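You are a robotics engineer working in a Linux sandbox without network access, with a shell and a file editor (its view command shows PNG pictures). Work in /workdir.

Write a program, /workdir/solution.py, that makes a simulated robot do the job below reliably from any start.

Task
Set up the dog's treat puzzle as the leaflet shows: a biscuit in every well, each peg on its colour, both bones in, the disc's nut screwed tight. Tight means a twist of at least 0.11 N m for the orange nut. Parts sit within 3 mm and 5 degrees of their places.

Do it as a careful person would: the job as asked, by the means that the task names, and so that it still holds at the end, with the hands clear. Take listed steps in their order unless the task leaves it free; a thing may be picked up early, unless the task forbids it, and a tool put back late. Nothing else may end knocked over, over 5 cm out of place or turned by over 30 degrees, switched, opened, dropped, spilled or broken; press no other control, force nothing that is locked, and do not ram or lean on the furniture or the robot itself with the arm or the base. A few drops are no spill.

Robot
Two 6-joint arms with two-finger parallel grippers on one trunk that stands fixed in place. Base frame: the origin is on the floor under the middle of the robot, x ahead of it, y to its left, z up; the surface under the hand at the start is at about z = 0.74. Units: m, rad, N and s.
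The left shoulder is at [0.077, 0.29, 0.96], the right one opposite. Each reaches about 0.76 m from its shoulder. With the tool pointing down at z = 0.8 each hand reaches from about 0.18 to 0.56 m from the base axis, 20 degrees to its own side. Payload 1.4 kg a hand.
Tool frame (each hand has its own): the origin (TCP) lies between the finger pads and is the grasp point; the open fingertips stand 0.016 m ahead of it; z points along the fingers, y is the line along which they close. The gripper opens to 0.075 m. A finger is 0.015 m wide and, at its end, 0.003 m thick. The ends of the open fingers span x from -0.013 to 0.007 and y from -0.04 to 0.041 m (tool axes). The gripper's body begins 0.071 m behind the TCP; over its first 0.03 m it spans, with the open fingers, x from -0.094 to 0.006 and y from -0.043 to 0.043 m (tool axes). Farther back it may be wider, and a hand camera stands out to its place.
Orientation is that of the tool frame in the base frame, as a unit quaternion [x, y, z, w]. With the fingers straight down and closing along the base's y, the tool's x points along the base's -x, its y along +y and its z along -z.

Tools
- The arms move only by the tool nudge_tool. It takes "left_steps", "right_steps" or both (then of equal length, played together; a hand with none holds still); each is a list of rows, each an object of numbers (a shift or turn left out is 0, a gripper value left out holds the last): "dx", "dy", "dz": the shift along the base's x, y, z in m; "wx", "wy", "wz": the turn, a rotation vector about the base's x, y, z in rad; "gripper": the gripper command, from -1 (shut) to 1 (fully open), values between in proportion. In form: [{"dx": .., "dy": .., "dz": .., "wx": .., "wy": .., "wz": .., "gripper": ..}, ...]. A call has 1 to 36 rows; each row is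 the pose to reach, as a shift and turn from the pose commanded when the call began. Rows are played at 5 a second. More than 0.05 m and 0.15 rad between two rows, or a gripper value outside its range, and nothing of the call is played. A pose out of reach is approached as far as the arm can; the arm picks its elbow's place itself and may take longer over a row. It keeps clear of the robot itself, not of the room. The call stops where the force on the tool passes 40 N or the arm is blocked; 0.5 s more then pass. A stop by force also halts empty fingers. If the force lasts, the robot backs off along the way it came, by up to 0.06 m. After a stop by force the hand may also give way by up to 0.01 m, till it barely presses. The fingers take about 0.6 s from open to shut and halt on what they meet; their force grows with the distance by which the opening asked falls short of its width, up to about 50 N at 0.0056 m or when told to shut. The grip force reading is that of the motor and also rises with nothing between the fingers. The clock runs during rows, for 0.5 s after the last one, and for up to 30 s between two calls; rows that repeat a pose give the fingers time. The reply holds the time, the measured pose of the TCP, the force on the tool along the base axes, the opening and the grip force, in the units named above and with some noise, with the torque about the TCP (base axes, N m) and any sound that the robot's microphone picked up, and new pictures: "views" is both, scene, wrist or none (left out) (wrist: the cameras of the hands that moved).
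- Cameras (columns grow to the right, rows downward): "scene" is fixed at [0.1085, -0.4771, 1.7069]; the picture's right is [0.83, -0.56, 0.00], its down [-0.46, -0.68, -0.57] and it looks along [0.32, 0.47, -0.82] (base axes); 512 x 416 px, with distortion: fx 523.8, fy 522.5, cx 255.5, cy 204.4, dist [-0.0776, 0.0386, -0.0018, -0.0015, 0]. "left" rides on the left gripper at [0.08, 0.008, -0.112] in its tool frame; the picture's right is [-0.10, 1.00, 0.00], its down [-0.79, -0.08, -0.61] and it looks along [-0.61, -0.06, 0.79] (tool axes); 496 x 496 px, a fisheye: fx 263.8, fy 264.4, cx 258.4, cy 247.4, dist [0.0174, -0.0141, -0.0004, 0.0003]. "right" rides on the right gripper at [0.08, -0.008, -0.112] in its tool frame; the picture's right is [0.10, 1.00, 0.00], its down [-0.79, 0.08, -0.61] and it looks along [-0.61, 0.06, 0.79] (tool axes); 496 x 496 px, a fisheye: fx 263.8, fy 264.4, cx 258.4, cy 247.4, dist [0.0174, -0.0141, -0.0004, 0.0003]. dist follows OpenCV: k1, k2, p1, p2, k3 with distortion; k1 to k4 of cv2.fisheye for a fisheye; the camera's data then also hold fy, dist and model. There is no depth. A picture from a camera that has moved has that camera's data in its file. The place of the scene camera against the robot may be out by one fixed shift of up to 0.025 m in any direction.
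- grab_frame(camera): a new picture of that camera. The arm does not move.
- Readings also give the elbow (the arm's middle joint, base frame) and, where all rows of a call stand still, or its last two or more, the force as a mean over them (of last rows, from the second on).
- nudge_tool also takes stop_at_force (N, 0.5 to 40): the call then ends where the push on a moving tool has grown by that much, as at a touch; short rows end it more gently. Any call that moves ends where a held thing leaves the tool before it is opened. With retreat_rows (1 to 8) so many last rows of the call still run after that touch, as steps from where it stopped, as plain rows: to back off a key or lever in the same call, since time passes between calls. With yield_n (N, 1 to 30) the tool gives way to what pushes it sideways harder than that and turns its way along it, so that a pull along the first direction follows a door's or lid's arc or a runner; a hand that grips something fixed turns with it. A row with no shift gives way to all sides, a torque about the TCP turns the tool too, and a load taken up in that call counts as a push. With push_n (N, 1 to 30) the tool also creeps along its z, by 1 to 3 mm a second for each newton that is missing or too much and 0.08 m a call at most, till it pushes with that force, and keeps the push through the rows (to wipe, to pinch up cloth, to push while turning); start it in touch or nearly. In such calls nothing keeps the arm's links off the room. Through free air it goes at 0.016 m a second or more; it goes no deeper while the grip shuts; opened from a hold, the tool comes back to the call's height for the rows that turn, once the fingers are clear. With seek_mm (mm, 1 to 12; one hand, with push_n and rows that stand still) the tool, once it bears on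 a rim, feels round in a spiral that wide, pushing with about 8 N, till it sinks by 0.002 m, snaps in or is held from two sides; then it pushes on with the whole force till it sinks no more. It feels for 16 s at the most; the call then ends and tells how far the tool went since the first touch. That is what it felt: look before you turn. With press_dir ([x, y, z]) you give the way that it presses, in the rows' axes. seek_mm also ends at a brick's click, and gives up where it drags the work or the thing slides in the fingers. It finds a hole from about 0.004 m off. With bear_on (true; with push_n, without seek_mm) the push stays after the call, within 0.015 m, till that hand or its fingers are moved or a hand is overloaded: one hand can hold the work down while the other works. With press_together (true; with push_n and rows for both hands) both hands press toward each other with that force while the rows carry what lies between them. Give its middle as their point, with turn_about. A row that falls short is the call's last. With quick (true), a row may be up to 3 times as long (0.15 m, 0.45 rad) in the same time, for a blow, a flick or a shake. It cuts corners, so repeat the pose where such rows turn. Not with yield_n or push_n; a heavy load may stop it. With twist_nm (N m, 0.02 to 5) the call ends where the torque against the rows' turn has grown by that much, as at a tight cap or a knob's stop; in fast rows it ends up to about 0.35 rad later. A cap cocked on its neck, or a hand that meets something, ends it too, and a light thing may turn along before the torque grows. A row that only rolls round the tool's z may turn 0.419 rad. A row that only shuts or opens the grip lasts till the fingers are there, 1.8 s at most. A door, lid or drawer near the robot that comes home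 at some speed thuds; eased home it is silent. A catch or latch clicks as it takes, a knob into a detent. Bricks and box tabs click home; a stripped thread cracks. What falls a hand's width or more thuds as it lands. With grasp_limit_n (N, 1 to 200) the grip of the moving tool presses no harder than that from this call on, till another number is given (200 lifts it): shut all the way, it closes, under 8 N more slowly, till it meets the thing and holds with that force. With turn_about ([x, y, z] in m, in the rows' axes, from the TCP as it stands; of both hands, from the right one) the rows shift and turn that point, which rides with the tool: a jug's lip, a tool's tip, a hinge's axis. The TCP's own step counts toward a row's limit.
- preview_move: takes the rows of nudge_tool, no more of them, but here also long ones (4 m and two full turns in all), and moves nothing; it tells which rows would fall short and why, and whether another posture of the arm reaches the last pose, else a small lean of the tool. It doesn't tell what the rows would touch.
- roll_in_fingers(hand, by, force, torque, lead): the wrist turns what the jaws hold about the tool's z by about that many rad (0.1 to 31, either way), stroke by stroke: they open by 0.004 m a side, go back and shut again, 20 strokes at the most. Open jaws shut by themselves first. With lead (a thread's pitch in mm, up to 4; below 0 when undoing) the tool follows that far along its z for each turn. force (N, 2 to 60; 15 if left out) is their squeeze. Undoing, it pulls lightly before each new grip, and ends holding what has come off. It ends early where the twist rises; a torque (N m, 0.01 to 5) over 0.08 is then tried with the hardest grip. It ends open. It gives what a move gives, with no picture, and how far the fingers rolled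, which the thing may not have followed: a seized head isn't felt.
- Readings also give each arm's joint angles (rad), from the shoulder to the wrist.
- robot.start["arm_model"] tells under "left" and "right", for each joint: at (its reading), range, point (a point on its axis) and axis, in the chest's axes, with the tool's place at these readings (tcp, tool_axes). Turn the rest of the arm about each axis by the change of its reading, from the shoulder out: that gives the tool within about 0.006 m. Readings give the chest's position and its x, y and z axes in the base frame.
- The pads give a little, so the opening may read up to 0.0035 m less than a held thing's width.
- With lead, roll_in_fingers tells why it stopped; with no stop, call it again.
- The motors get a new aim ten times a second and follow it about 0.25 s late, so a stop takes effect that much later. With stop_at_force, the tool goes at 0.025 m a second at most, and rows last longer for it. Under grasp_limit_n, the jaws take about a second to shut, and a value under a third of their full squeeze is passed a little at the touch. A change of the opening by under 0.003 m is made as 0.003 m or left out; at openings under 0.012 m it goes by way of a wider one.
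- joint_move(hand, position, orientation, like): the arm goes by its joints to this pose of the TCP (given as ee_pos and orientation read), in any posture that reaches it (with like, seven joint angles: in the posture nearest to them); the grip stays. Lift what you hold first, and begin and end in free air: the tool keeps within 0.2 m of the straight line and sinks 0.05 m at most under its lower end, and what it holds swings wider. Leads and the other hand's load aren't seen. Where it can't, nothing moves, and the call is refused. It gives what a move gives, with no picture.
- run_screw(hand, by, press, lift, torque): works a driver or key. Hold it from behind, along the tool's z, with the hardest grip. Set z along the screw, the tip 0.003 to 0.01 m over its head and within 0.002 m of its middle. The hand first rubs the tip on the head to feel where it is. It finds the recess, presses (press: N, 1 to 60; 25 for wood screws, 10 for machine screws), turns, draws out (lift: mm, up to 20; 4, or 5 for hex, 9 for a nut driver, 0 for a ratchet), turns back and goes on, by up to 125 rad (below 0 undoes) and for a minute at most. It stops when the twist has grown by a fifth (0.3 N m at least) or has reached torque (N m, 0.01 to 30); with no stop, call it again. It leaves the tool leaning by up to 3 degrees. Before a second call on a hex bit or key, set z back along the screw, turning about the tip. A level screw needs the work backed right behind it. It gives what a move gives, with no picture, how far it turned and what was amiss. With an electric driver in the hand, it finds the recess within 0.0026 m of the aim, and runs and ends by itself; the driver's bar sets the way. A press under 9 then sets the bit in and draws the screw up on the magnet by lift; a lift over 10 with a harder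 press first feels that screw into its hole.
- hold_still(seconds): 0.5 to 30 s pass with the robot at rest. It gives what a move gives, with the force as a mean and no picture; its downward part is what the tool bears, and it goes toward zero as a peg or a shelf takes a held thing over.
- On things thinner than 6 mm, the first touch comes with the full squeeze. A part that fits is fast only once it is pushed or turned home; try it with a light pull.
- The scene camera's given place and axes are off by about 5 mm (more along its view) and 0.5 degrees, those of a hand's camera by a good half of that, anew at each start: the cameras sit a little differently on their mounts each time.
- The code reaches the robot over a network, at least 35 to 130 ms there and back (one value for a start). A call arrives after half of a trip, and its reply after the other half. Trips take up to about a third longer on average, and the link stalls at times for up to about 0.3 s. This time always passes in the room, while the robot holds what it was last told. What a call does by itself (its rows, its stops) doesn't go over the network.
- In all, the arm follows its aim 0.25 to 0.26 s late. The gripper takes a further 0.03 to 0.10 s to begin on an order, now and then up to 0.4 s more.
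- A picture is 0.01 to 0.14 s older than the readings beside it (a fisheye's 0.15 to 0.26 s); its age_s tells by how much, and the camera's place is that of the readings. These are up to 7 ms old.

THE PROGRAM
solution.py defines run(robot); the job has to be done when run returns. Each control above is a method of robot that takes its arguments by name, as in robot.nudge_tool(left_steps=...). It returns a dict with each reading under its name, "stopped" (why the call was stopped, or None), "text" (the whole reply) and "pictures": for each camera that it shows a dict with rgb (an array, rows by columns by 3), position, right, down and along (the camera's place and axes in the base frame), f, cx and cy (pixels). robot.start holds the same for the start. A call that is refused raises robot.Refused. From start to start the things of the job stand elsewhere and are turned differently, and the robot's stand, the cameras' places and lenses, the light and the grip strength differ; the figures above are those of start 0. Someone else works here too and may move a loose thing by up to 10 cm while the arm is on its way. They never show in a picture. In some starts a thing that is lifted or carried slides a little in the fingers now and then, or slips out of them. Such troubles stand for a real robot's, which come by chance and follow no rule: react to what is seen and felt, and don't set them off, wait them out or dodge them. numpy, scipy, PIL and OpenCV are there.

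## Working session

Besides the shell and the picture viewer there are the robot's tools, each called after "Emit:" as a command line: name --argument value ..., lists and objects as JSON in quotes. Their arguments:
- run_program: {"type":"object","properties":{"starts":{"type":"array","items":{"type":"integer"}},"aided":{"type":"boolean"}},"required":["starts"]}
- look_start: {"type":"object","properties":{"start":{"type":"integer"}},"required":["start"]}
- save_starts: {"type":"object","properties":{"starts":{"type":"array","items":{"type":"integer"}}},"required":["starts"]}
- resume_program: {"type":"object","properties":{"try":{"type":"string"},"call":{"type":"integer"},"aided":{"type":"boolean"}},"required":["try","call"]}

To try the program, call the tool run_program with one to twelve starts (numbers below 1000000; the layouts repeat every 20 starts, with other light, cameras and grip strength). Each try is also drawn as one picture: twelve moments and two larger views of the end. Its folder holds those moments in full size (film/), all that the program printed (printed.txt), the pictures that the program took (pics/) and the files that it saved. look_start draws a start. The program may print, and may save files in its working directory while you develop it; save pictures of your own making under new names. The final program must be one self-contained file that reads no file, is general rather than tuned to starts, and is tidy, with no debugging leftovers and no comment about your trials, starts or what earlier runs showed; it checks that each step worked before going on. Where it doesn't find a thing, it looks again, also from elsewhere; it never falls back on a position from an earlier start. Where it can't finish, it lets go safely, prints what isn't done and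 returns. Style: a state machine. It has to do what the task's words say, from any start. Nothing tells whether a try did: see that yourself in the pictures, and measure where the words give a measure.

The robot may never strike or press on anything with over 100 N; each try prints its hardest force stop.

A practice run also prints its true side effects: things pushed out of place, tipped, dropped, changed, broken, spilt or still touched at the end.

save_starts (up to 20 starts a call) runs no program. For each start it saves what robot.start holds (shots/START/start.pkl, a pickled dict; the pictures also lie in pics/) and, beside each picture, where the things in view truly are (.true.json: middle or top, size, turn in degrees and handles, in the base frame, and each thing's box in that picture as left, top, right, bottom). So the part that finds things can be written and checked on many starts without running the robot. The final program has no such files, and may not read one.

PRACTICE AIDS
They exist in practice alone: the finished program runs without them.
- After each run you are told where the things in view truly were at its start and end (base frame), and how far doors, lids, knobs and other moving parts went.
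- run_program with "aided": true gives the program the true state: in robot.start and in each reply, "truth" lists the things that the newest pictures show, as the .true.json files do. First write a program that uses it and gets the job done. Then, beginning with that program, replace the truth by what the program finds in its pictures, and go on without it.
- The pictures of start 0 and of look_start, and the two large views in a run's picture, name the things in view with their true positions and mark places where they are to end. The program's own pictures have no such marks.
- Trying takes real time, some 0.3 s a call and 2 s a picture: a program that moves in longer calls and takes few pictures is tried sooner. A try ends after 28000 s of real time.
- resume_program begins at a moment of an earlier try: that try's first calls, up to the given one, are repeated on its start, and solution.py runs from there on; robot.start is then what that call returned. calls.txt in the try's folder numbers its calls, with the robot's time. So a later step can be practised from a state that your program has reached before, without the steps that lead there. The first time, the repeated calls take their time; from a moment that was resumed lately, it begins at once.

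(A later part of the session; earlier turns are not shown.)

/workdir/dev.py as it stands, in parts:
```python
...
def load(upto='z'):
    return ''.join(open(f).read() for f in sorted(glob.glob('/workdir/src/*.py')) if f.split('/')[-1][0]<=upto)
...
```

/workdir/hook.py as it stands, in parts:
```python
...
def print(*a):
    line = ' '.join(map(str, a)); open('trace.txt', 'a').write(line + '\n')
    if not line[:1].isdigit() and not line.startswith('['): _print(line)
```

```bash
cd /workdir && cat src/f_moves.py
```

```text
# ---------------------------------------------------------------- what a hand can do

TIP_REACH = 14.7 * MM
HOVER = 14 * MM
CARRY_SPEED = 0.12

# How each kind of part is held: its width there, the opening to come with, the fingertips' height on it, the force.
Hold = collections.namedtuple("Hold", "width opening height force")
HOLDS = {BISCUIT: Hold(20 * MM, 40 * MM, 8 * MM, 5), NUT: Hold(34 * MM, 56 * MM, 10 * MM, 15),
         DISC: Hold(32 * MM, 56 * MM, 10 * MM, 30), BONE: Hold(14.5 * MM, 42 * MM, 11 * MM, 20),
         **{peg: Hold(33.5 * MM, 56 * MM, 27 * MM, 20) for peg in PEGS.values()}}

# The hand's way of taking a thing, and the turn about the upright that it gives it.
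Plan = collections.namedtuple("Plan", "cost heading tilt turn")

# Views of the base for a hand's calibration: the tool's offset (y toward the hand's side), its turn and tilt.
CALIBRATION_VIEWS = [((-0.04, 0.04, 0.10), 0, 10), ((-0.04, 0.14, 0.10), -45, 0), ((-0.03, -0.04, 0.10), 45, 10),
                     ((-0.06, -0.03, 0.17), 10, 0), ((-0.13, 0.08, 0.08), 0, 20), ((0.0, 0.10, 0.09), -20, 0),
                     ((-0.02, 0.0, 0.08), 0, 20)]

# A narrowing spiral, wide enough to overcome the joints' friction.
STIRRING = [np.array([radius * np.cos(angle), radius * np.sin(angle), 0, 0, 0, 1.5 * DEG * np.sin(1.5 * angle)])
            for radius, angle in zip(np.linspace(8 * MM, 3 * MM, 20), np.arange(20) * 45 * DEG)]


class Setback(Exception):
    """A step did not work out."""


def grip_pose(shape, foot, heading, tilt):
    axes = tool_axes(heading, tilt)
    tip = foot + (HOLDS[shape].height + 7 * MM * np.sin(tilt)) * UP
    return pose(tip - TIP_REACH * axes[:, 2], axes)


class Worker:
    """One hand's skills."""

    def __init__(self, robot, side, scene):
        self.hand, self.scene = Hand(robot, side, scene.calibration), scene
        self.outward = 1 if side == "left" else -1

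    @property
    def held(self):
        return next((thing for thing in self.scene.things if thing.carrier is self.hand), None)

    # ---- getting about

    def drawn_in(self, target):
        """The pose, brought toward the shoulder till it is in easy reach."""
        inward = unit((self.hand.shoulder - target[:3, 3]) * [1, 1, 0])
        for distance in np.arange(0, 0.2, 0.01):
            nearer = pose(target[:3, 3] + distance * inward, target[:3, :3])
            if self.hand.reaches(nearer):
                return nearer
        raise Setback("a pose is out of reach")

    def stance(self, point, turn=0.0, tilt=0.0):
        """A pose at the point, as little tilted as the reach allows."""
        point = np.array(point)
        for tilt in np.arange(tilt, 37 * DEG, 2 * DEG):
            target = pose(point, tool_axes(self.hand.heading_to(point) + turn, tilt))
            if self.hand.reaches(target):
                return target
        return self.drawn_in(target)

    def room(self, tool):
        """How far the hand and its load would be from everything else."""
        room = self.scene.room(hand_shape(round(self.hand.width, 2)), tool)
        return min(room, self.scene.room(self.held.shape, tool @ self.held.local)) if self.held else room

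    def travel(self, target, grip=None):
        """Goes to a pose, no higher over what lies between than is needed."""
        start = self.hand.tool
        step = step_to(start, target)
        height = min(start[2, 3], target[2, 3])
        for share in np.linspace(0, 1, int(length(step[:2]) / 0.02) + 3)[1:-1]:
            between = moved(start, share * step)
            while self.room(raised(between, height - between[2, 3])) < 11 * MM and height < 0.95:
                height += 5 * MM
        ways = [self.drawn_in(raised(end, height - end[2, 3])) for end in (start, target) if end[2, 3] < height - 2 * MM]
        self.hand.go(*ways, target, speed=CARRY_SPEED if self.held else 0.16, grip=grip)

    def park(self):
        self.travel(self.stance((0.30, self.outward * 0.44, 0.96)))

    # ---- looking

    def look(self):
        picture = self.scene.look(self.hand)
        self.scene.take_stock(picture)
        return picture

    def views_of(self, point, close=True):
        """Pictures of a place on the base, each from somewhere else, for as long as they are asked for."""
        top = np.r_[point[:2], self.scene.frame[2, 3]]
        for rise, turn in ((0.085, 0), (0.13, 0), (0.11, 25), (0.11, -25))[not close:]:
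            self.travel(self.stance(top + rise * UP, turn * DEG))
            yield self.scene.look(self.hand)

    def calibrate(self):
        hand, scene = self.hand, self.scene
        for x, y in ((0.42, 0.085), (0.36, 0.0), (0.36, 0.2)):
            hand.go(self.stance((x, y, 0.95)), grip=OPEN_WIDTH)
            if scene.find_board(hand):
                break
        else:
            raise Setback("the base was not found")
        for (dx, dy, dz), turn, tilt in CALIBRATION_VIEWS:
            point = scene.frame[:3, 3] + [dx, self.outward * dy - 0.02, dz]
            hand.go(self.stance(point, self.outward * turn * DEG, tilt * DEG))
            picture = scene.look(hand)
            if turn == 0:
                self.see_fingers(picture)

    def see_fingers(self, picture):
        picture = copy.copy(picture)
        picture.camera, picture.fingers = self.hand.mount, ()
        fit = Fit(picture, FINGERTIPS, np.eye(4), [3 * MM] * 3 + [0.5 * DEG] * 3, (8, 5, 3, 2))
        if fit.share > 0.6:
            self.scene.calibration.see_fingers(self.hand, fit)

    def survey(self, bearings, radius=0.46):
        for bearing in np.multiply(bearings, self.outward * DEG):
            x, y = self.hand.shoulder[:2] + radius * np.array([np.cos(bearing), np.sin(bearing)])
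            self.travel(self.stance((x, y, 0.90), tilt=22 * DEG))
            self.look()

    # ---- planning

    def grip_cost(self, thing, foot, heading, tilt, rise):
        """How awkward it is to hold the thing at this place and to rise from there."""
        tool = grip_pose(thing.shape, foot, heading, tilt)
        bend = min(self.hand.bend_at(tool), self.hand.bend_at(raised(tool, rise)) + 0.05)
        if bend < 0.65:
            return np.inf
        return 60 * max(0.85 - bend, 0) + 0.05 * abs(wrapped(heading - self.hand.heading_to(foot))) / DEG

    def taking_cost(self, thing, heading, tilt):
        foot, hold = thing.pose[:3, 3], HOLDS[thing.shape]
        cost = self.grip_cost(thing, foot, heading, tilt, self.rise(thing))
        if cost == np.inf:
            return cost
        tool = grip_pose(thing.shape, foot, heading, tilt)
        room = self.scene.room(hand_shape(hold.opening), tool, but=thing)
        return cost + 3 * max(8 - room / MM, 0) if room > 1 * MM else np.inf

    def headings(self, shape, frame):
        """A bone is held across its shaft, the other parts any way round."""
        bearing = self.hand.heading_to(frame[:3, 3])
        if shape is BONE:
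            return [bearing + wrapped(yaw_of(frame) - bearing, np.pi)]
        return bearing + np.array([0, 20, -20, 40, -40, 60, -60]) * DEG

    def plan(self, thing, goal, rise, swing=0.0):
        """The easiest way for this hand to bring a thing to the goal, or None."""
        plans = []
        for tilt in np.arange(10, 37, 2) * DEG:
            if plans and min(plans).cost < tilt / DEG:
                break
            taking = min((self.taking_cost(thing, heading, tilt), heading)
                         for heading in self.headings(thing.shape, thing.pose))
            if taking[0] == np.inf:
                continue
            heading = self.headings(thing.shape, goal)[0]
            giving = max(self.grip_cost(thing, goal[:3, 3], heading + turn, tilt, rise) for turn in {swing, -swing})
            if giving < np.inf:
                plans.append(Plan(tilt / DEG + taking[0] + giving, taking[1], tilt, heading + swing - taking[1]))
        return min(plans, default=None)

    # ---- taking and giving

    def close_in(self, thing, grip, force):
        """Lowers the open fingers round a thing and shuts them. grip() gives the tool's pose for it."""
        hand, scene, hold = self.hand, self.scene, HOLDS[thing.shape]
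        hand.settle(raised(grip(), self.rise(thing)), 2 * MM, 6 * MM)
        hand.go(grip(), speed=0.06)
        for _ in range(3):
            if not scene.refit(scene.look(hand), thing):
                raise Setback(f"the {thing.shape.name} is not between the fingers")
            trace("take", thing, step_to(hand.tool, grip()), round(thing.fit.share, 2))
            if hand.settle(grip(), 1.5 * MM, 2 * MM) < 6 * MM:
                break
        self.shut_on(thing, force)

    def shut_on(self, thing, force):
        self.hand.grip(0, force)
        trace("width", thing, [self.hand.width])
        if not self.grips(thing):
            raise Setback(f"the fingers did not close on the {thing.shape.name}")

    def grips(self, thing):
        return -4.5 * MM < self.hand.width - HOLDS[thing.shape].width < 2 * MM

    @staticmethod
    def rise(thing):
        """How far the fingers have to rise from their hold to be well over a thing."""
        return thing.shape.height - HOLDS[thing.shape].height + HOVER

    def take(self, thing, goal, plan):
        """Picks a thing up, and turns the goal's mark to the way that it will arrive."""
        hand, hold = self.hand, HOLDS[thing.shape]
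        slant = plan.heading - yaw_of(thing.pose)

        def grip():
            heading = yaw_of(thing.pose) + slant if thing.shape is BONE else plan.heading
            return grip_pose(thing.shape, thing.pose[:3, 3], heading, plan.tilt)

        before = thing.pose
        self.travel(raised(grip(), self.rise(thing)), grip=hold.opening)
        self.look()
        if thing not in self.scene.things or length(step_to(before, thing.pose)[:2]) > 15 * MM:
            raise Setback(f"the {thing.shape.name} is not where it was")
        self.close_in(thing, grip, hold.force)
        thing.put(thing.pose, hand)
        thing.local[1, 3] = 0
        yaw = yaw_of(thing.pose) + plan.turn
        if thing.shape is BONE:
            yaw -= wrapped(yaw - yaw_of(goal.pose), BONE.period)
        goal.put(level(goal.pose[:3, 3], yaw), goal.carrier)
        hand.go(raised(hand.tool, self.rise(thing)), speed=0.06)
        self.check_load()

    def check_load(self):
        """Measures how the load sits in the fingers, and the hand against the base."""
        thing = self.held
        seen = self.scene.refit(self.scene.look(self.hand), thing)
        trace("load", thing, thing.local[:3, 3], lean_of(thing.pose) / DEG, seen and (round(thing.fit.share, 2), thing.fit.count))
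        if not self.grips(thing) or not (seen or thing.shape is BISCUIT):
            raise Setback(f"the {thing.shape.name} has slipped")

    def holding_at(self, goal, height):
        """The tool's pose that has the load this high over its goal."""
        tool = raised(goal.pose, height) @ inverse(self.held.local)
        if not self.hand.bend_at(tool):
            raise Setback(f"the {self.held.shape.name} sits awry in the fingers")
        return tool

    def bring(self, goal, height, within):
        self.travel(self.holding_at(goal, height))
        for _ in range(4):
            self.check_load()
            trace("bring", self.held, step_to(self.hand.tool, self.holding_at(goal, height)))
            if self.hand.settle(self.holding_at(goal, height), within, 3 * MM) < within + 3 * MM:
                break

    def sink(self, goal, height=0.0):
        """Presses the load lightly down to this height over its goal, stirring it where it catches on a rim."""
        hand, thing = self.hand, self.held
        for attempt in range(5):
            aim = self.holding_at(goal, height - 5 * MM)
            if not attempt:
                hand.go(aim, speed=0.025)
            if step_to(goal.pose, thing.pose)[2] > height + 2 * MM or attempt:
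                hand.go(*[moved(aim, step) for step in STIRRING], aim, speed=0.035)
            self.scene.calibration.loosen_board()
            self.check_load()
            miss = step_to(thing.pose, raised(goal.pose, height))
            trace("sink", thing, miss, hand.force.tolist())
            if miss[2] > -1.5 * MM and lean_of(thing.pose) < 3 * DEG:
                return
            hand.lag += np.r_[np.clip(0.7 * miss[:2], -3 * MM, 3 * MM), 0, 0, 0, 0.7 * miss[5] * (thing.shape is BONE)]
        raise Setback(f"the {thing.shape.name} does not go in")

    def release(self, goal, opening=None):
        """Takes the push off, lets go and rises."""
        hand, thing = self.hand, self.held
        if opening is None:
            hand.go(raised(hand.tool, 1 * MM), speed=0.03)
        hand.grip(opening or HOLDS[thing.shape].opening)
        thing.put(goal.pose, goal.carrier)
        hand.go(self.drawn_in(raised(hand.tool, self.rise(thing) + HOVER)), speed=0.06)

    def lift_off(self):
        """How far the load has to rise to be clear of the stud or the ground."""
        foot = self.held.pose[:3, 3]
        over_stud = length((foot - self.scene.frame[:3, 3])[:2]) < self.held.shape.radius
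        return max(self.scene.ground(foot) + STUD_HEIGHT * MM * over_stud + HOVER - foot[2], 0)

    def facing(self, spot):
        """The spot's mark, turned so that the hand comes to it straight from the shoulder."""
        turn = self.hand.heading_to(spot.middle) - heading_of(self.hand.tool)
        spot.put(level(spot.pose[:3, 3], yaw_of(self.held.pose) + turn), None)
        return spot

    def set_down(self, spot):
        self.bring(spot, HOVER, 5 * MM)
        self.hand.go(self.holding_at(spot, -5 * MM), speed=0.025)
        self.release(spot)
        self.look()

    def drop_in(self, goal, rim):
        """Lets a biscuit go with the fingertips just inside the well, whose rim is this high over its floor."""
        thing = self.held
        self.bring(goal, WELL_DEPTH * MM + 10 * MM, 1.5 * MM)
        tips = carried(self.hand.tool, [0, 0, TIP_REACH])[2] - thing.pose[2, 3]
        self.hand.go(self.holding_at(goal, rim - tips), speed=0.03)
        self.hand.settle(self.holding_at(goal, rim - tips), 1.5 * MM, 2.5 * MM, tries=3)
        trace("lower", thing, step_to(thing.pose, raised(goal.pose, rim - tips)), round(tips, 4))
        self.release(goal, HOLDS[BISCUIT].width + 5 * MM)
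        self.scene.things.remove(thing)

    # ---- turning on the stud

    def astride(self, thing, turn, tilt):
        """The pose for holding a thing on the stud, turned so far from the arm's own heading."""
        foot = carried(self.scene.frame, thing.local[2, 3] * UP)
        return grip_pose(thing.shape, foot, self.hand.heading_to(foot) + turn, tilt)

    def swinging_tilt(self, thing, swing):
        for tilt in np.arange(10, 37, 2) * DEG:
            if min(self.hand.bend_at(raised(self.astride(thing, turn, tilt), rise))
                   for turn in (swing, -swing) for rise in (0, self.rise(thing))) > 0.7:
                return tilt
        raise Setback("the stud is out of reach")

    def swing(self, start, angle, speed=0.16, **options):
        """Turns the tool from this pose about the stud. Returns why the robot stopped, if it did."""
        stud = self.scene.frame
        turns = np.linspace(0, angle, int(abs(angle) / (15 * DEG)) + 2)[1:]
        rows = self.hand.rows_through([stud @ level((0, 0, 0), turn) @ inverse(stud) @ start for turn in turns], speed)
        return self.hand.play(rows + rows[-1:] * 2, **options)

    def grip_on_stud(self, thing, swing, force):
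        """Comes from anywhere and takes hold at one end of a swing."""
        tilt = self.swinging_tilt(thing, abs(swing))
        self.travel(raised(self.astride(thing, swing, tilt), self.rise(thing)), grip=HOLDS[thing.shape].opening)
        self.scene.look(self.hand)
        self.close_in(thing, lambda: self.astride(thing, swing, tilt), force)
        return tilt

    def let_go(self, height=0.04):
        hand = self.hand
        hand.go(hand.tool, speed=0.03)
        hand.grip(max(hand.width + 20 * MM, 40 * MM))
        hand.go(self.drawn_in(raised(hand.tool, height)), speed=0.06)
```

```bash
cd /workdir && cat src/g_job.py hook.py; ls runs; cat ed.py lg.py rp.py
```

```text
# ---------------------------------------------------------------- the job

SWING = 50 * DEG
DISC_YAW = -90 * DEG
NUT_SEAT = 19
NUT_START = 33
TIGHT = 0.15
RELAY_SPOTS = [(x, y) for x in (0.365, 0.335) for y in (0.0, 0.05, -0.05, 0.1, 0.15)]
SEARCHES = [((-35, -10, 15), 0.46), ((-50, -25, 0, 30), 0.36), ((-20, 5, 30), 0.53)]
WELL_ORDER = [*RECESSES, *SOCKETS.values(), *DISC_WELLS]
SETBACKS_ALLOWED = 12

State = enum.Enum("State", "CALIBRATE BISCUITS DISC ALIGN NUT TIGHTEN PEGS BONES INSPECT CLEAR DONE")

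TASKS = {State.CALIBRATE: "finding the base", State.BISCUITS: "a biscuit in every well", State.DISC: "the disc on its stud",
         State.ALIGN: "the disc's window toward the bones", State.NUT: "the nut on the stud",
         State.TIGHTEN: "the nut screwed tight", State.PEGS: "each peg on its colour", State.BONES: "both bones in",
         State.INSPECT: "the last check"}


class Job:
    """The state machine. Each state's method does one piece of work, checks it and names the next state."""

    def __init__(self, robot):
        self.robot, self.scene = robot, Scene()
        self.workers = [Worker(robot, side, self.scene) for side in ("left", "right")]
        self.worker = self.workers[0]
        self.empty_wells = list(WELL_ORDER)

    def run(self):
        state, setbacks = State.CALIBRATE, collections.Counter()
        while state is not State.DONE:
            try:
                trace("state", None, [], state.name)
                state = getattr(self, state.name.lower())()
            except (Setback, Stopped, self.robot.Refused) as trouble:
                print(f"Setback at {TASKS.get(state, 'clearing the hands')}: {trouble}")
                setbacks[state] += 1
                self.recover()
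                if setbacks[state] > SETBACKS_ALLOWED:
                    print("Not done:", "; ".join(task for other, task in TASKS.items() if other.value >= state.value))
                    state = State.DONE if state is State.CLEAR else State.CLEAR

    # ---- shared steps

    def use(self, worker):
        """Only one arm is over the table at a time."""
        if worker is not self.worker:
            self.worker.park()
            self.worker = worker
        return worker

    def nearest(self, point):
        return self.use(min(self.workers, key=lambda worker: length(worker.hand.shoulder - point)))

    def find(self, shape):
        """The loose parts of this kind. If none is known, the hands look about."""
        for bearings, radius in SEARCHES:
            for worker in sorted(self.workers, key=lambda worker: worker is not self.worker):
                for bearing in bearings:
                    if self.scene.loose(shape):
                        return self.scene.loose(shape)
                    self.use(worker).survey([bearing], radius)
        raise Setback(f"no {shape.name} was found")

    def free_spot(self, thing):
        """A place on the table between the arms with room round it."""
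        spots = [level((x, y, self.scene.table)) for x, y in RELAY_SPOTS]
        return Thing(thing.shape, max(spots, key=lambda spot: min(self.scene.room(thing.shape, spot, thing), 35 * MM)))

    def easiest(self, things, goal, rise, swing=0.0):
        """The best plan for bringing one of these things to the goal, with its worker and thing."""
        for thing in sorted(things, key=lambda thing: length(thing.pose[:3, 3] - goal.pose[:3, 3])):
            options = [(worker.plan(thing, goal.pose, rise, swing), worker, thing) for worker in self.workers]
            options = [option for option in options if option[0]]
            if options:
                return min(options, key=lambda option: option[0].cost)
        return None

    def fetch(self, goal, rise, swing=0.0):
        """Gets a part into a hand that reaches its goal, by way of the table if no one hand can do it."""
        option = self.easiest(self.find(goal.shape), goal, rise, swing)
        if not option:
            spot = self.free_spot(goal)
            self.pick(self.easiest(self.find(goal.shape), spot, HOVER), spot).set_down(spot)
            option = self.easiest(self.find(goal.shape), goal, rise, swing)
        return self.pick(option, goal)

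    def pick(self, option, goal):
        if not option:
            self.scene.things = [thing for thing in self.scene.things if thing not in self.scene.loose(goal.shape)]
            raise Setback(f"no hand can take the {goal.shape.name}")
        plan, worker, thing = option
        trace("plan", thing, thing.pose[:3, 3], worker.hand.side, np.round(np.array(plan[1:]) / DEG).tolist())
        self.use(worker).take(thing, goal, plan)
        return worker

    def sits(self, picture, thing, goal):
        """Whether a part is seen in its place."""
        seen = self.scene.refit(picture, thing)
        miss = step_to(goal.pose, thing.pose)
        trace("sits", thing, miss, seen and round(thing.fit.share, 2))
        return seen and length(miss[:2]) < 2.7 * MM and miss[2] < 2 * MM and lean_of(thing.pose) < 3 * DEG

    def insert(self, goal, rim):
        """Brings a part to its seat, which lies this deep under a rim, and checks it from above."""
        worker = self.fetch(goal, rim + HOVER)
        thing = worker.held
        worker.bring(goal, rim + 8 * MM, 1 * MM)
        if rim > SEAT_DEPTH * MM:
            worker.sink(goal, rim - SEAT_DEPTH * MM)
        worker.sink(goal)
        worker.release(goal)
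        if not any(self.sits(picture, thing, goal) for picture in worker.views_of(goal.pose[:3, 3])):
            thing.put(thing.pose, None)
            raise Setback(f"the {thing.shape.name} is not in its place")

    def recover(self):
        """Sets down what the hand still holds, opens it and looks at what lies under it."""
        worker = self.worker
        try:
            if worker.held and worker.grips(worker.held):
                worker.hand.go(worker.drawn_in(raised(worker.hand.tool, worker.lift_off())), speed=0.04)
                worker.set_down(worker.facing(self.free_spot(worker.held)))
                return
        except (Setback, Stopped, self.robot.Refused) as trouble:
            print(f"Setback while setting down: {trouble}")
        try:
            if worker.held:
                self.scene.things.remove(worker.held)
            worker.let_go()
            worker.look()
        except (Setback, Stopped, self.robot.Refused) as trouble:
            print(f"Setback while letting go: {trouble}")

    # ---- the states

    def calibrate(self):
        for worker, bearings in zip(self.workers, ((-10, 15, 40), (-35, -10, 15))):
            self.use(worker).calibrate()
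            worker.survey(bearings)
        return State.BISCUITS

    def biscuits(self):
        well = self.empty_wells[0]
        goal = self.scene.place(BISCUIT, *well, -WELL_DEPTH)
        worker = self.fetch(goal, WELL_DEPTH * MM + HOVER)
        worker.drop_in(goal, (WELL_DEPTH - SEAT_DEPTH * (well not in DISC_WELLS)) * MM)
        if not any(self.scene.holds_biscuit(picture, well) for picture in worker.views_of(goal.pose[:3, 3])):
            raise Setback("the biscuit is not in its well")
        self.empty_wells.remove(well)
        return State.BISCUITS if self.empty_wells else State.DISC

    def disc(self):
        self.insert(self.scene.place(DISC, 0, 0, 0), STUD_HEIGHT * MM)
        return State.ALIGN

    def align(self):
        disc = self.scene.placed(DISC)[0]
        worker = self.nearest(disc.middle)
        for _ in range(5):
            if not any(self.scene.refit(picture, disc) for picture in worker.views_of(disc.middle, close=False)):
                raise Setback("the disc is not seen")
            angle = np.clip(wrapped(DISC_YAW - yaw_of(disc.local)), -2 * SWING, 2 * SWING)
            trace("align", disc, [], angle / DEG, round(disc.fit.share, 2))
            if abs(angle) < 1.5 * DEG:
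                return State.NUT
            worker.grip_on_stud(disc, -angle / 2, HOLDS[DISC].force)
            before = heading_of(worker.hand.tool)
            worker.swing(worker.hand.tool, angle)
            disc.local = level((0, 0, 0), yaw_of(disc.local) + heading_of(worker.hand.tool) - before)
            worker.let_go()
        raise Setback("the disc does not turn into place")

    def nut(self):
        goal = self.scene.place(NUT, 0, 0, NUT_START)
        worker = self.fetch(goal, HOVER, SWING)
        hand, nut = worker.hand, worker.held
        for _ in range(3):
            worker.bring(goal, 7 * MM, 0.8 * MM)
            start = worker.holding_at(goal, -8 * MM)
            hand.go(start, speed=0.02)
            worker.check_load()
            trace("nut on", nut, step_to(goal.pose, nut.pose), hand.force.tolist())
            worker.swing(start, -2 * SWING)
            down = hand.tool
            hand.go(raised(down, 12 * MM), speed=0.03)
            trace("pull", nut, step_to(down, hand.tool), hand.force.tolist())
            if step_to(down, hand.tool)[2] < 3.5 * MM:
                nut.put(goal.pose, self.scene)
                hand.go(down, speed=0.03)
                worker.let_go()
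                return State.TIGHTEN
        raise Setback("the nut does not catch the thread")

    def tighten(self):
        nut, disc = self.scene.placed(NUT)[0], self.scene.placed(DISC)[0]
        worker = self.nearest(nut.middle)
        hand = worker.hand
        tilt = worker.grip_on_stud(nut, SWING, 8)
        hits = 0
        for stroke in range(60):
            stopped = worker.swing(worker.astride(nut, SWING, tilt), -2 * SWING, twist_nm=TIGHT)
            turned = SWING - wrapped(heading_of(hand.tool) - hand.heading_to(nut.middle))
            trace("stroke", nut, [nut.local[2, 3]], stroke, turned / DEG, hand.twist, hand.width, hand.force.tolist(), (stopped or "")[:100], [k for k in hand.reply if not k.startswith(("left", "right", "chest", "st", "t", "pic"))])
            hits += bool(stopped) or hand.twist > TIGHT
            nut.local[2, 3] = max(nut.local[2, 3] - 1.25 * MM * turned / (2 * np.pi), NUT_SEAT * MM)
            hand.grip(HOLDS[NUT].width + 12 * MM)
            if hits > 2:
                break
            worker.swing(worker.astride(nut, SWING - turned, tilt), turned)
            if stroke % 4 == 3 or hits:
                picture = self.scene.look(hand)
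                trace("seen", nut, [], self.scene.refit(picture, nut), round(nut.local[2, 3] / MM, 1), self.scene.refit(picture, disc), yaw_of(disc.local) / DEG)
            hand.settle(worker.astride(nut, SWING, tilt), 2.5 * MM, 3 * MM, tries=3)
            worker.shut_on(nut, 8)
        worker.let_go()
        return State.PEGS

    def pegs(self):
        colour = next(colour for colour, peg in PEGS.items() if not self.scene.placed(peg))
        self.insert(self.scene.place(PEGS[colour], *SOCKETS[colour], -SEAT_DEPTH), SEAT_DEPTH * MM)
        return State.BONES if all(self.scene.placed(peg) for peg in PEGS.values()) else State.PEGS

    def bones(self):
        goals = [self.scene.place(BONE, *recess, -SEAT_DEPTH) for recess in RECESSES]
        goals = [goal for goal in goals
                 if all(length(bone.middle - goal.middle) > 20 * MM for bone in self.scene.placed(BONE))]
        self.insert(goals[0], SEAT_DEPTH * MM)
        return State.BONES if len(goals) > 1 else State.INSPECT

    def inspect(self):
        return State.CLEAR

    def clear(self):
        self.worker.park()
        return State.DONE


def run(robot):
    Job(robot).run()


# ---- development only: keeps the replies for replay
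_run = run
def run(robot):
    import pickle, traceback
    log = []
    def strip(r):
        r = dict(r)
        if r.get('pictures'): r['pictures'] = {k: {a: b for a, b in v.items() if a != 'rgb'} for k, v in r['pictures'].items()}
        return r
    class Tap:
        start = robot.start
        Refused = robot.Refused
        def __getattr__(self, name):
            def call(**kw):
                try: r = getattr(robot, name)(**kw)
                except robot.Refused as e:
                    log.append((name, kw, {'refused': str(e)})); raise
                log.append((name, kw, strip(r))); globals()['CALLS'] = len(log); globals()['LAST'] = r
                if r.get('truth'): globals()['TRUTH'] = r['truth']
                return r
            return call
    log.append(('start', {}, strip(robot.start)))
    try: _run(Tap())
    finally: pickle.dump(log, open('log.pkl', 'wb'))

def trace(what, thing=None, numbers=(), *more):
    print(globals().get('CALLS'), what, thing.shape.name if thing else '', np.round(np.array(numbers, float) * 1000, 1).tolist(), *[round(m, 2) if isinstance(m, float) else m for m in more])

_print = print
_lines = []
def print(*a):
    line = ' '.join(map(str, a)); open('trace.txt', 'a').write(line + '\n')
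    if not line[:1].isdigit() and not line.startswith('['): _print(line)
002_start0
003_start0
003_start1
003_start2
003_start3
004_start2
004_start5
005_start5
006_start0
006_start15
006_start5
007_start5
008_start15
008_start5
009_start15
010_start0
011_start0
012_start0
013_start0
014_start0
015_start0
016_start0
017_start0
def sub(f,a,b,n=1):
    f='/workdir/'+f; s=open(f).read(); assert a in s,(f,a); open(f,'w').write(s.replace(a,b,n))
def between(f,a,b,new):
    f='/workdir/'+f; s=open(f).read(); i=s.index(a); j=s.index(b,i) if b else len(s); open(f,'w').write(s[:i]+new+s[j:])
import pickle,sys,numpy as np
np.set_printoptions(precision=3,suppress=True,linewidth=220)
log=pickle.load(open(f'/workdir/runs/{sys.argv[1]}/log.pkl','rb'))
a,b=(int(sys.argv[2]),int(sys.argv[3])) if len(sys.argv)>3 else (0,len(log))
h='left'
for i,(n,kw,r) in enumerate(log):
    for k in kw:
        if k.endswith('_steps'): h=k[:-6]
    if kw.get('hand'): h=kw['hand']
    if not a<=i<b: continue
    if n=='grab_frame': print(i,'pic',kw['camera']); continue
    if 'refused' in r: print(i,n,r); continue
    rows=kw.get(h+'_steps') or [{}]
    e=rows[-1]; g=[x['gripper'] for x in rows if 'gripper' in x]
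    print(i,f"{r['time']:.1f}",n[:5],h[0],len(rows),np.round([1000*e.get(k,0) for k in('dx','dy','dz')],1),'g'+str(np.round(g,2)) if g else '',{k:v for k,v in kw.items() if not k.endswith('_steps')} or '','pos',np.round(np.array(r[h+'_ee_pos'])*1000,1),'F',r.get(h+'_mean force',r[h+'_ft_force']),'Tz',r[h+'_torque'][2],'w',r[h+'_width'],r[h+'_grasp_force'],('q',r[h+'_joint angles']) if len(sys.argv)>4 else '',(r['stopped'] or '')[:90])
# replays a log through the current solution.py
import sys,os
from replay import *
g={'__name__':'s'}; exec(compile(open('/workdir/solution.py').read(),'solution.py','exec'),g)
R=Replay(sys.argv[1],int(sys.argv[2]) if len(sys.argv)>2 else None); R.env=g
try: g['_run'](R)
except End as e: print('END',e)
```

```bash
cd /workdir && grep -e stroke -e seen -e pull -e 'nut on' runs/017_start0/trace.txt | cut -c1-200; ls runs/017_start0; cat runs/017_start0/printed.txt | tail
```

```text
482 nut on nut [-0.3, -0.1, -0.4, -11.9, 16.4, -0.6] [1.53, -0.86, 4.24]
484 pull nut [0.1, 0.1, 1.7, 3.5, 6.6, -2.5] [0.7, -0.7, -3.5]
500 stroke nut [32.4] 0 99.35 0.03 0.03 [-2.34, 0.85, 0.16]  []
504 stroke nut [32.1] 1 99.63 0.03 0.03 [-4.75, 2.14, -0.17]  []
508 stroke nut [31.7] 2 99.5 0.03 0.03 [-4.72, 1.89, 0.26]  []
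512 stroke nut [31.4] 3 99.25 0.03 0.03 [-5.21, 2.15, 0.11]  []
516 seen nut [] True 31.2 True -90.83
521 stroke nut [31.2] 4 99.75 0.04 0.03 [-4.06, 1.93, -0.25]  []
527 stroke nut [30.9] 5 99.27 0.02 0.03 [-1.98, 0.69, -0.17]  []
531 stroke nut [30.5] 6 99.36 0.0 0.03 [-3.1, 1.05, 0.41]  []
535 stroke nut [30.2] 7 99.67 0.08 0.03 [-5.45, 1.5, -0.08]  []
539 seen nut [] True 29.3 True -90.98
541 stroke nut [29.3] 8 99.39 0.0 0.03 [-0.54, 0.0, 1.08]  []
545 stroke nut [29.0] 9 99.53 0.03 0.03 [2.65, -1.41, 0.81]  []
549 stroke nut [28.6] 10 99.39 0.03 0.03 [-4.58, 1.55, -0.13]  []
553 stroke nut [28.3] 11 99.47 -0.01 0.03 [-4.62, 1.98, -0.2]  []
557 seen nut [] True 28.0 True -90.76
559 stroke nut [28.0] 12 99.45 0.02 0.03 [-3.0, 0.75, -1.7]  []
563 stroke nut [27.7] 13 99.42 0.02 0.03 [-3.46, 1.6, 0.28]  []
567 stroke nut [27.3] 14 99.79 0.03 0.03 [-3.39, 1.08, 0.7]  []
571 stroke nut [27.0] 15 99.46 0.07 0.03 [-4.18, 1.56, -0.1]  []
575 seen nut [] True 26.5 True -91.17
577 stroke nut [26.5] 16 99.63 0.02 0.03 [-2.09, 0.57, -0.23]  []
581 stroke nut [26.1] 17 99.56 0.07 0.03 [-2.17, 0.47, -0.05]  []
585 stroke nut [25.8] 18 99.6 0.04 0.03 [-4.17, 1.77, 0.22]  []
589 stroke nut [25.4] 19 99.38 -0.02 0.03 [0.94, -0.38, 0.85]  []
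593 seen nut [] True 25.3 True -90.96
595 stroke nut [25.3] 20 70.64 -0.07 0.03 [3.9, -2.4, 1.2] stopped in row 13 (left hand): the torque grew by the amount asked; the commanded pose is now the me []
599 seen nut [] True 25.1 True -91.29
601 stroke nut [25.1] 21 9.37 -0.04 0.03 [-2.4, 1.4, 0.5] stopped in row 3 (left hand): the torque grew by the amount asked; the commanded pose is now the mea []
605 seen nut [] True 24.7 True -90.44
607 stroke nut [24.7] 22 9.58 -0.04 0.03 [-1.5, 1.0, -0.8] stopped in row 3 (left hand): the torque grew by the amount asked; the commanded pose is now the mea []
calls.txt
film
film.png
log.pkl
pics
printed.txt
solution.py
trace.txt
None state  [] CALIBRATE
```

View /workdir/runs/017_start0/film.png

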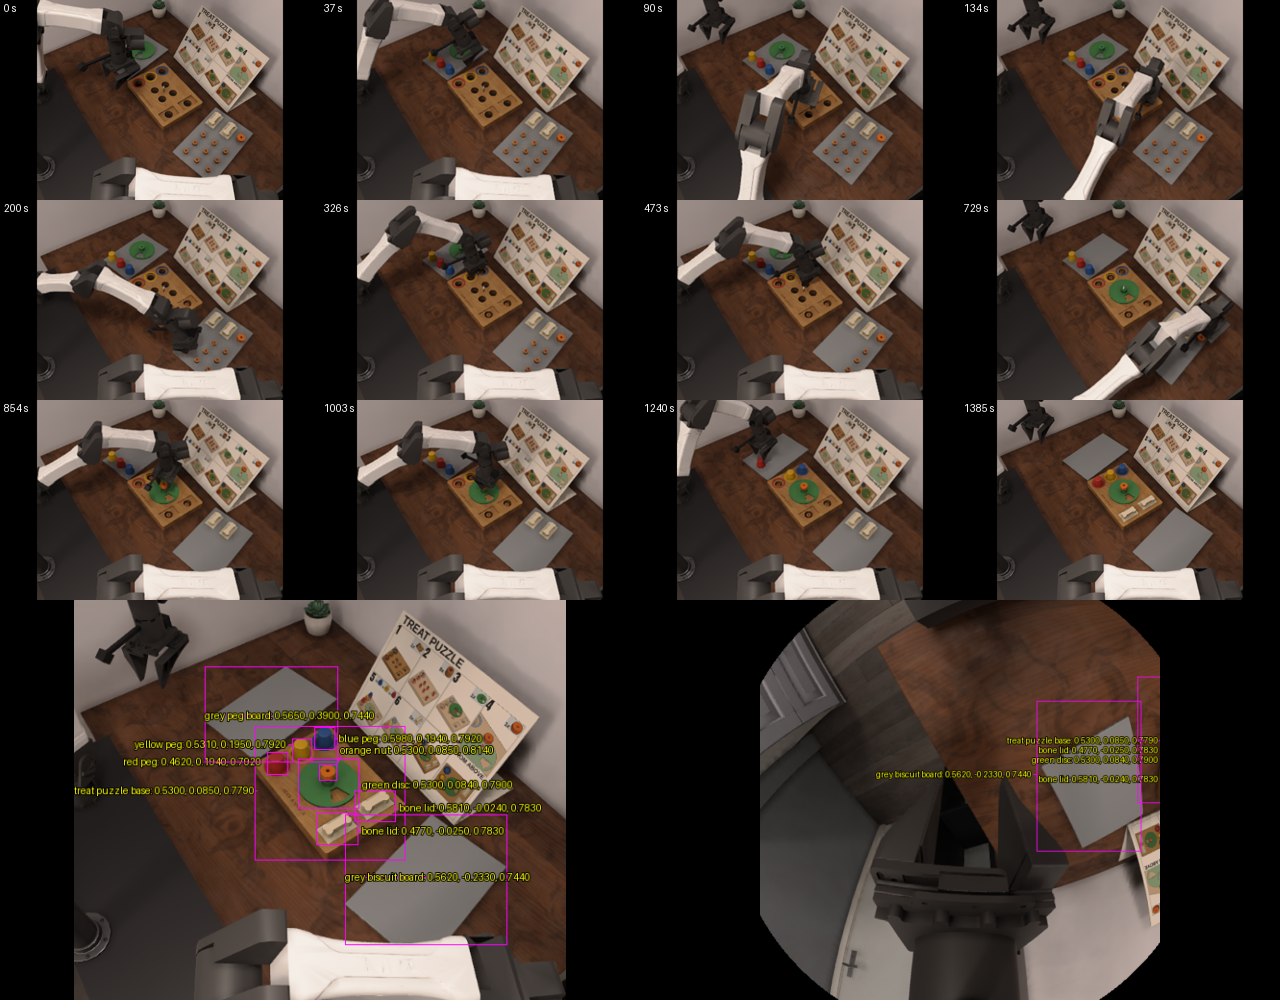

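```bash
cd /workdir && python3 lg.py 017_start0 585 615 q; sed -n 585,600p runs/017_start0/calls.txt | cut -c1-150; python3 - <<'E'
import pickle
log=pickle.load(open('/workdir/runs/017_start0/log.pkl','rb'))
print(log[595][2]['text']); print(log[594][2]['text'])
E
```

```text
585 1082.8 nudge l 2 [0. 0. 0.] g[0.23]  pos [531.   81.3 832.8] F [-3.12, 1.51, -0.35] Tz 0.02 w 0.0462 0.0 ('q', [0.442, 1.033, 0.0, 0.848, 1.061, 1.388, -0.887]) 
586 1087.3 nudge l 19 [-4.8 -3.2 -0.4]   pos [525.7  77.6 830.6] F [-0.96, 0.72, -0.02] Tz 0.02 w 0.0462 0.2 ('q', [0.443, 1.042, 0.0, 0.841, 1.07, 1.756, 0.826]) 
587 1089.4 nudge l 2 [0. 0. 0.] g[-1.] {'grasp_limit_n': 8} pos [525.5  77.8 830.8] F [1.03, -0.34, 0.3] Tz 0.01 w 0.0332 10.7 ('q', [0.443, 1.045, 0.0, 0.833, 1.077, 1.759, 0.827]) 
588 1094.7 nudge l 19 [ 4.6  2.8 -0.1]  {'twist_nm': 0.15} pos [530.9  81.9 830.7] F [0.94, -0.38, 0.85] Tz -0.02 w 0.0332 10.6 ('q', [0.442, 1.033, 0.0, 0.859, 1.051, 1.395, -0.88]) 
589 1096.0 nudge l 2 [0. 0. 0.] g[0.23]  pos [530.6  81.8 831.8] F [-1.3, 0.45, 0.16] Tz 0.0 w 0.0462 0.0 ('q', [0.443, 1.038, 0.0, 0.841, 1.068, 1.395, -0.885]) 
590 1100.5 nudge l 19 [-4.9 -3.3 -0.4]   pos [526.6  77.6 832.3] F [1.23, -0.75, 0.11] Tz -0.06 w 0.0462 0.1 ('q', [0.442, 1.042, 0.0, 0.833, 1.075, 1.754, 0.824]) 
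591 1101.6 hold_ l 1 [0 0 0]  {'seconds': 0.5} pos [526.6  77.6 832.3] F [0.62, -0.21, 0.28] Tz 0.03 w 0.0462 0.0 ('q', [0.442, 1.042, 0.0, 0.833, 1.075, 1.754, 0.824]) 
592 pic left
593 1104.5 nudge l 2 [0. 0. 0.] g[-1.] {'grasp_limit_n': 8} pos [525.9  78.7 832.5] F [0.29, -0.31, 0.72] Tz -0.03 w 0.033 10.4 ('q', [0.442, 1.044, 0.0, 0.829, 1.082, 1.758, 0.827]) 
594 1109.0 nudge l 19 [5.3 4.4 0.3]  {'twist_nm': 0.15} pos [528.6  82.6 833.1] F [3.9, -2.4, 1.2] Tz -0.07 w 0.0321 6.2 ('q', [0.442, 0.997, 0.0, 0.922, 0.958, 1.492, -0.384]) stopped in row 13 (left hand): the torque grew by the amount asked; the commanded pose is 
595 1110.5 nudge l 2 [0. 0. 0.] g[0.23]  pos [528.4  82.5 832.7] F [-1.07, 0.44, 0.09] Tz 0.0 w 0.0462 0.0 ('q', [0.442, 0.998, 0.0, 0.922, 0.958, 1.491, -0.386]) 
596 1114.2 nudge l 15 [-2.4 -3.9 -3.7]   pos [526.4  79.  828.8] F [-0.48, 0.49, -0.56] Tz 0.01 w 0.0462 0.1 ('q', [0.44, 1.04, 0.0, 0.85, 1.059, 1.756, 0.822]) 
597 1115.4 hold_ l 1 [0 0 0]  {'seconds': 0.5} pos [526.4  79.  828.8] F [-0.68, 0.52, -0.17] Tz -0.02 w 0.0462 0.0 ('q', [0.44, 1.04, 0.0, 0.85, 1.059, 1.756, 0.822]) 
598 pic left
599 1117.8 nudge l 2 [0. 0. 0.] g[-1.] {'grasp_limit_n': 8} pos [527.1  79.2 829.7] F [-1.75, 0.82, -0.21] Tz 0.06 w 0.0321 9.7 ('q', [0.44, 1.045, 0.0, 0.838, 1.068, 1.758, 0.829]) 
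600 1119.4 nudge l 19 [4.7 3.5 0.2]  {'twist_nm': 0.15} pos [527.3  79.3 829.6] F [-2.4, 1.4, 0.5] Tz -0.04 w 0.0321 10.3 ('q', [0.44, 1.026, 0.0, 0.874, 1.018, 1.73, 0.661]) stopped in row 3 (left hand): the torque grew by the amount asked; the commanded pose is n
601 1120.6 nudge l 2 [0. 0. 0.] g[0.23]  pos [527.3  79.1 829.8] F [-1.04, 0.46, -0.17] Tz -0.02 w 0.0462 0.1 ('q', [0.442, 1.026, 0.0, 0.874, 1.018, 1.73, 0.661]) 
602 1122.3 nudge l 5 [-1.5 -1.2  0.1]   pos [526.7  78.4 832.2] F [-0.67, 0.55, -0.37] Tz 0.0 w 0.0462 0.2 ('q', [0.442, 1.049, 0.0, 0.82, 1.084, 1.754, 0.827]) 
603 1123.5 hold_ l 1 [0 0 0]  {'seconds': 0.5} pos [526.4  78.2 831.8] F [0.67, -0.06, 0.36] Tz -0.02 w 0.0462 0.0 ('q', [0.442, 1.049, 0.0, 0.82, 1.084, 1.756, 0.827]) 
604 pic left
605 1126.4 nudge l 2 [0. 0. 0.] g[-1.] {'grasp_limit_n': 8} pos [526.1  78.1 830.8] F [1.25, -0.28, 0.32] Tz 0.01 w 0.033 10.2 ('q', [0.442, 1.049, 0.0, 0.824, 1.082, 1.756, 0.829]) 
606 1128.0 nudge l 19 [ 4.7  3.6 -0.6]  {'twist_nm': 0.15} pos [528.5  79.9 830.7] F [-1.5, 1.0, -0.8] Tz -0.04 w 0.0323 7.4 ('q', [0.44, 1.038, 0.0, 0.85, 1.035, 1.737, 0.656]) stopped in row 3 (left hand): the torque grew by the amount asked; the commanded pose is n
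607 1129.2 nudge l 2 [0. 0. 0.] g[0.23]  pos [528.6  80.  830.8] F [1.02, -0.38, -0.08] Tz 0.04 w 0.0462 0.1 ('q', [0.44, 1.037, 0.0, 0.85, 1.035, 1.737, 0.656]) 
608 1130.5 nudge l 3 [ 0.1  0.3 -1. ]   pos [528.4  79.8 830.4] F [0.8, -0.8, 0.4] Tz -0.01 w 0.0462 0.1 ('q', [0.442, 1.038, 0.0, 0.85, 1.033, 1.737, 0.656]) 
609 1131.7 nudge l 2 [0. 0. 0.] g[0.77]  pos [528.5  80.  830.3] F [-0.41, 0.37, 0.38] Tz 0.02 w 0.0662 0.1 ('q', [0.44, 1.038, 0.0, 0.85, 1.033, 1.737, 0.656]) 
610 1133.6 nudge l 6 [ 0.2  0.2 39.4]   pos [529.7  81.2 871.4] F [-2.4, 1.1, -0.6] Tz -0.02 w 0.0662 0.0 ('q', [0.438, 1.037, 0.0, 0.689, 1.192, 1.737, 0.656]) 
611 1140.2 nudge l 15 [-57.6 223.7 -48.5] g[0.49]  pos [473.6 305.9 823.7] F [-0.5, 0.3, 1.5] Tz 0.03 w 0.0563 0.1 ('q', [-0.003, 0.503, 0.0, 1.841, 0.415, 1.588, -0.042]) 
612 1141.4 hold_ l 1 [0 0 0]  {'seconds': 0.5} pos [473.6 306.  823.7] F [-0.31, 0.02, 0.54] Tz -0.01 w 0.0563 0.1 ('q', [-0.003, 0.503, 0.0, 1.841, 0.415, 1.588, -0.042]) 
613 pic left
614 1143.5 nudge l 5 [  2.6   0.3 -30.6]   pos [475.1 304.6 791.4] F [0.4, -0.5, 1.6] Tz 0.0 w 0.0563 0.0 ('q', [0.0, 0.579, 0.0, 1.869, 0.316, 1.588, -0.042]) 
585 1082.8 s nudge_tool
586 1087.3 s nudge_tool
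587 1089.4 s nudge_tool
588 1094.7 s nudge_tool
589 1096.0 s nudge_tool
590 1100.5 s nudge_tool
591 1101.6 s hold_still
592 1101.8 s grab_frame
593 1104.5 s nudge_tool
594 1109.0 s nudge_tool
595 1110.5 s nudge_tool
596 1114.2 s nudge_tool
597 1115.4 s hold_still
598 1115.5 s grab_frame
599 1117.8 s nudge_tool
600 1119.4 s nudge_tool
time: 1110.5
left_ee_pos: [0.5284, 0.0825, 0.8327]
left_orientation: [0.403, 0.905, -0.043, 0.13]
left_ft_force: [-0.5, -0.7, 0.9]
left_mean force: [-1.07, 0.44, 0.09]
left_torque: [-0.02, 0.01, 0.0]
left_width: 0.0462
left_grasp_force: 0.0
left_joint angles: [0.442, 0.998, 0.0, 0.922, 0.958, 1.491, -0.386]
left_elbow: [0.279, 0.197, 1.103]
right_ee_pos: [0.2953, -0.4431, 0.9554]
right_orientation: [0.266, 0.964, -0.017, 0.021]
right_ft_force: [-0.9, -0.8, -0.1]
right_mean force: [-0.68, 0.2, -0.13]
right_torque: [-0.02, -0.01, -0.01]
right_width: 0.0561
right_grasp_force: 0.0
right_joint angles: [-0.536, 0.14, 0.0, 1.766, 1.189, 1.592, 0.002]
right_elbow: [0.1089, -0.3289, 1.2212]
left joints allow a turn about the tool's z of: [1.571, -2.443]
chest position: [-0.0001, 0.0, 0.9598]
chest axes: [[1.0, 0.0, 0.0], [0.0, 1.0, 0.0], [0.0, 0.0, 1.0]]
time: 1109.0
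left_ee_pos: [0.5286, 0.0826, 0.8331]
left_orientation: [0.402, 0.905, -0.043, 0.132]
left_ft_force: [3.9, -2.4, 1.2]
left_torque: [-0.03, 0.03, -0.07]
left_width: 0.0321
left_grasp_force: 6.2
left_joint angles: [0.442, 0.997, 0.0, 0.922, 0.958, 1.492, -0.384]
left_elbow: [0.279, 0.197, 1.103]
right_ee_pos: [0.2953, -0.4431, 0.9553]
right_orientation: [0.266, 0.964, -0.016, 0.02]
right_ft_force: [-1.0, 1.3, 0.0]
right_torque: [0.01, 0.02, -0.01]
right_width: 0.0561
right_grasp_force: 0.1
right_joint angles: [-0.536, 0.14, 0.0, 1.766, 1.189, 1.592, 0.003]
right_elbow: [0.1089, -0.3289, 1.2212]
left joints allow a turn about the tool's z of: [1.571, -2.443]
chest position: [-0.0001, 0.0, 0.9598]
chest axes: [[1.0, 0.0, 0.0], [0.0, 1.0, 0.0], [0.0, 0.0, 1.0]]
stopped in row 13 (left hand): the torque grew by the amount asked; the commanded pose is now the measured one
```

```bash
cd /workdir && cat > solution.py <<'E'
import numpy as np
from scipy.spatial.transform import Rotation as R
def run(robot):
    r=robot.start
    def yaw(r):
        M=R.from_quat(r['left_orientation']).as_matrix(); return np.degrees(np.arctan2(-M[0,1],M[1,1]))
    def show(tag,r): print(tag, round(yaw(r),2), r['left_torque'], r.get('left_mean force',r['left_ft_force']), r['left_width'], r['left_grasp_force'], r['left_joint angles'][-1], (r['stopped'] or '')[:60], [l for l in r['text'].split('\n') if 'sound' in l or 'heard' in l or 'mean torque' in l])
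    def turn(deg,n,hold=2,**kw):
        nonlocal r
        z=R.from_quat(r['left_orientation']).as_matrix()[:,2]*0.0147
        rows=[{'wz':float(np.radians(deg)*(k+1)/n)} for k in range(n)]
        r=robot.nudge_tool(left_steps=rows+rows[-1:]*hold,turn_about=z.tolist(),**kw)
    show('start',r)
    r=robot.nudge_tool(left_steps=[{'gripper':-1},{}],grasp_limit_n=15); show('grip',r)
    turn(-45,9); show(-45,r)
    a=-45
    for k in range(26):
        turn(-1.5,1); a-=1.5; show(a,r)
        if abs(r['left_torque'][2])>0.45: break
    for k in range(3):
        r=robot.hold_still(seconds=0.5); show('hold',r)
E
```

```text
(no output)
```

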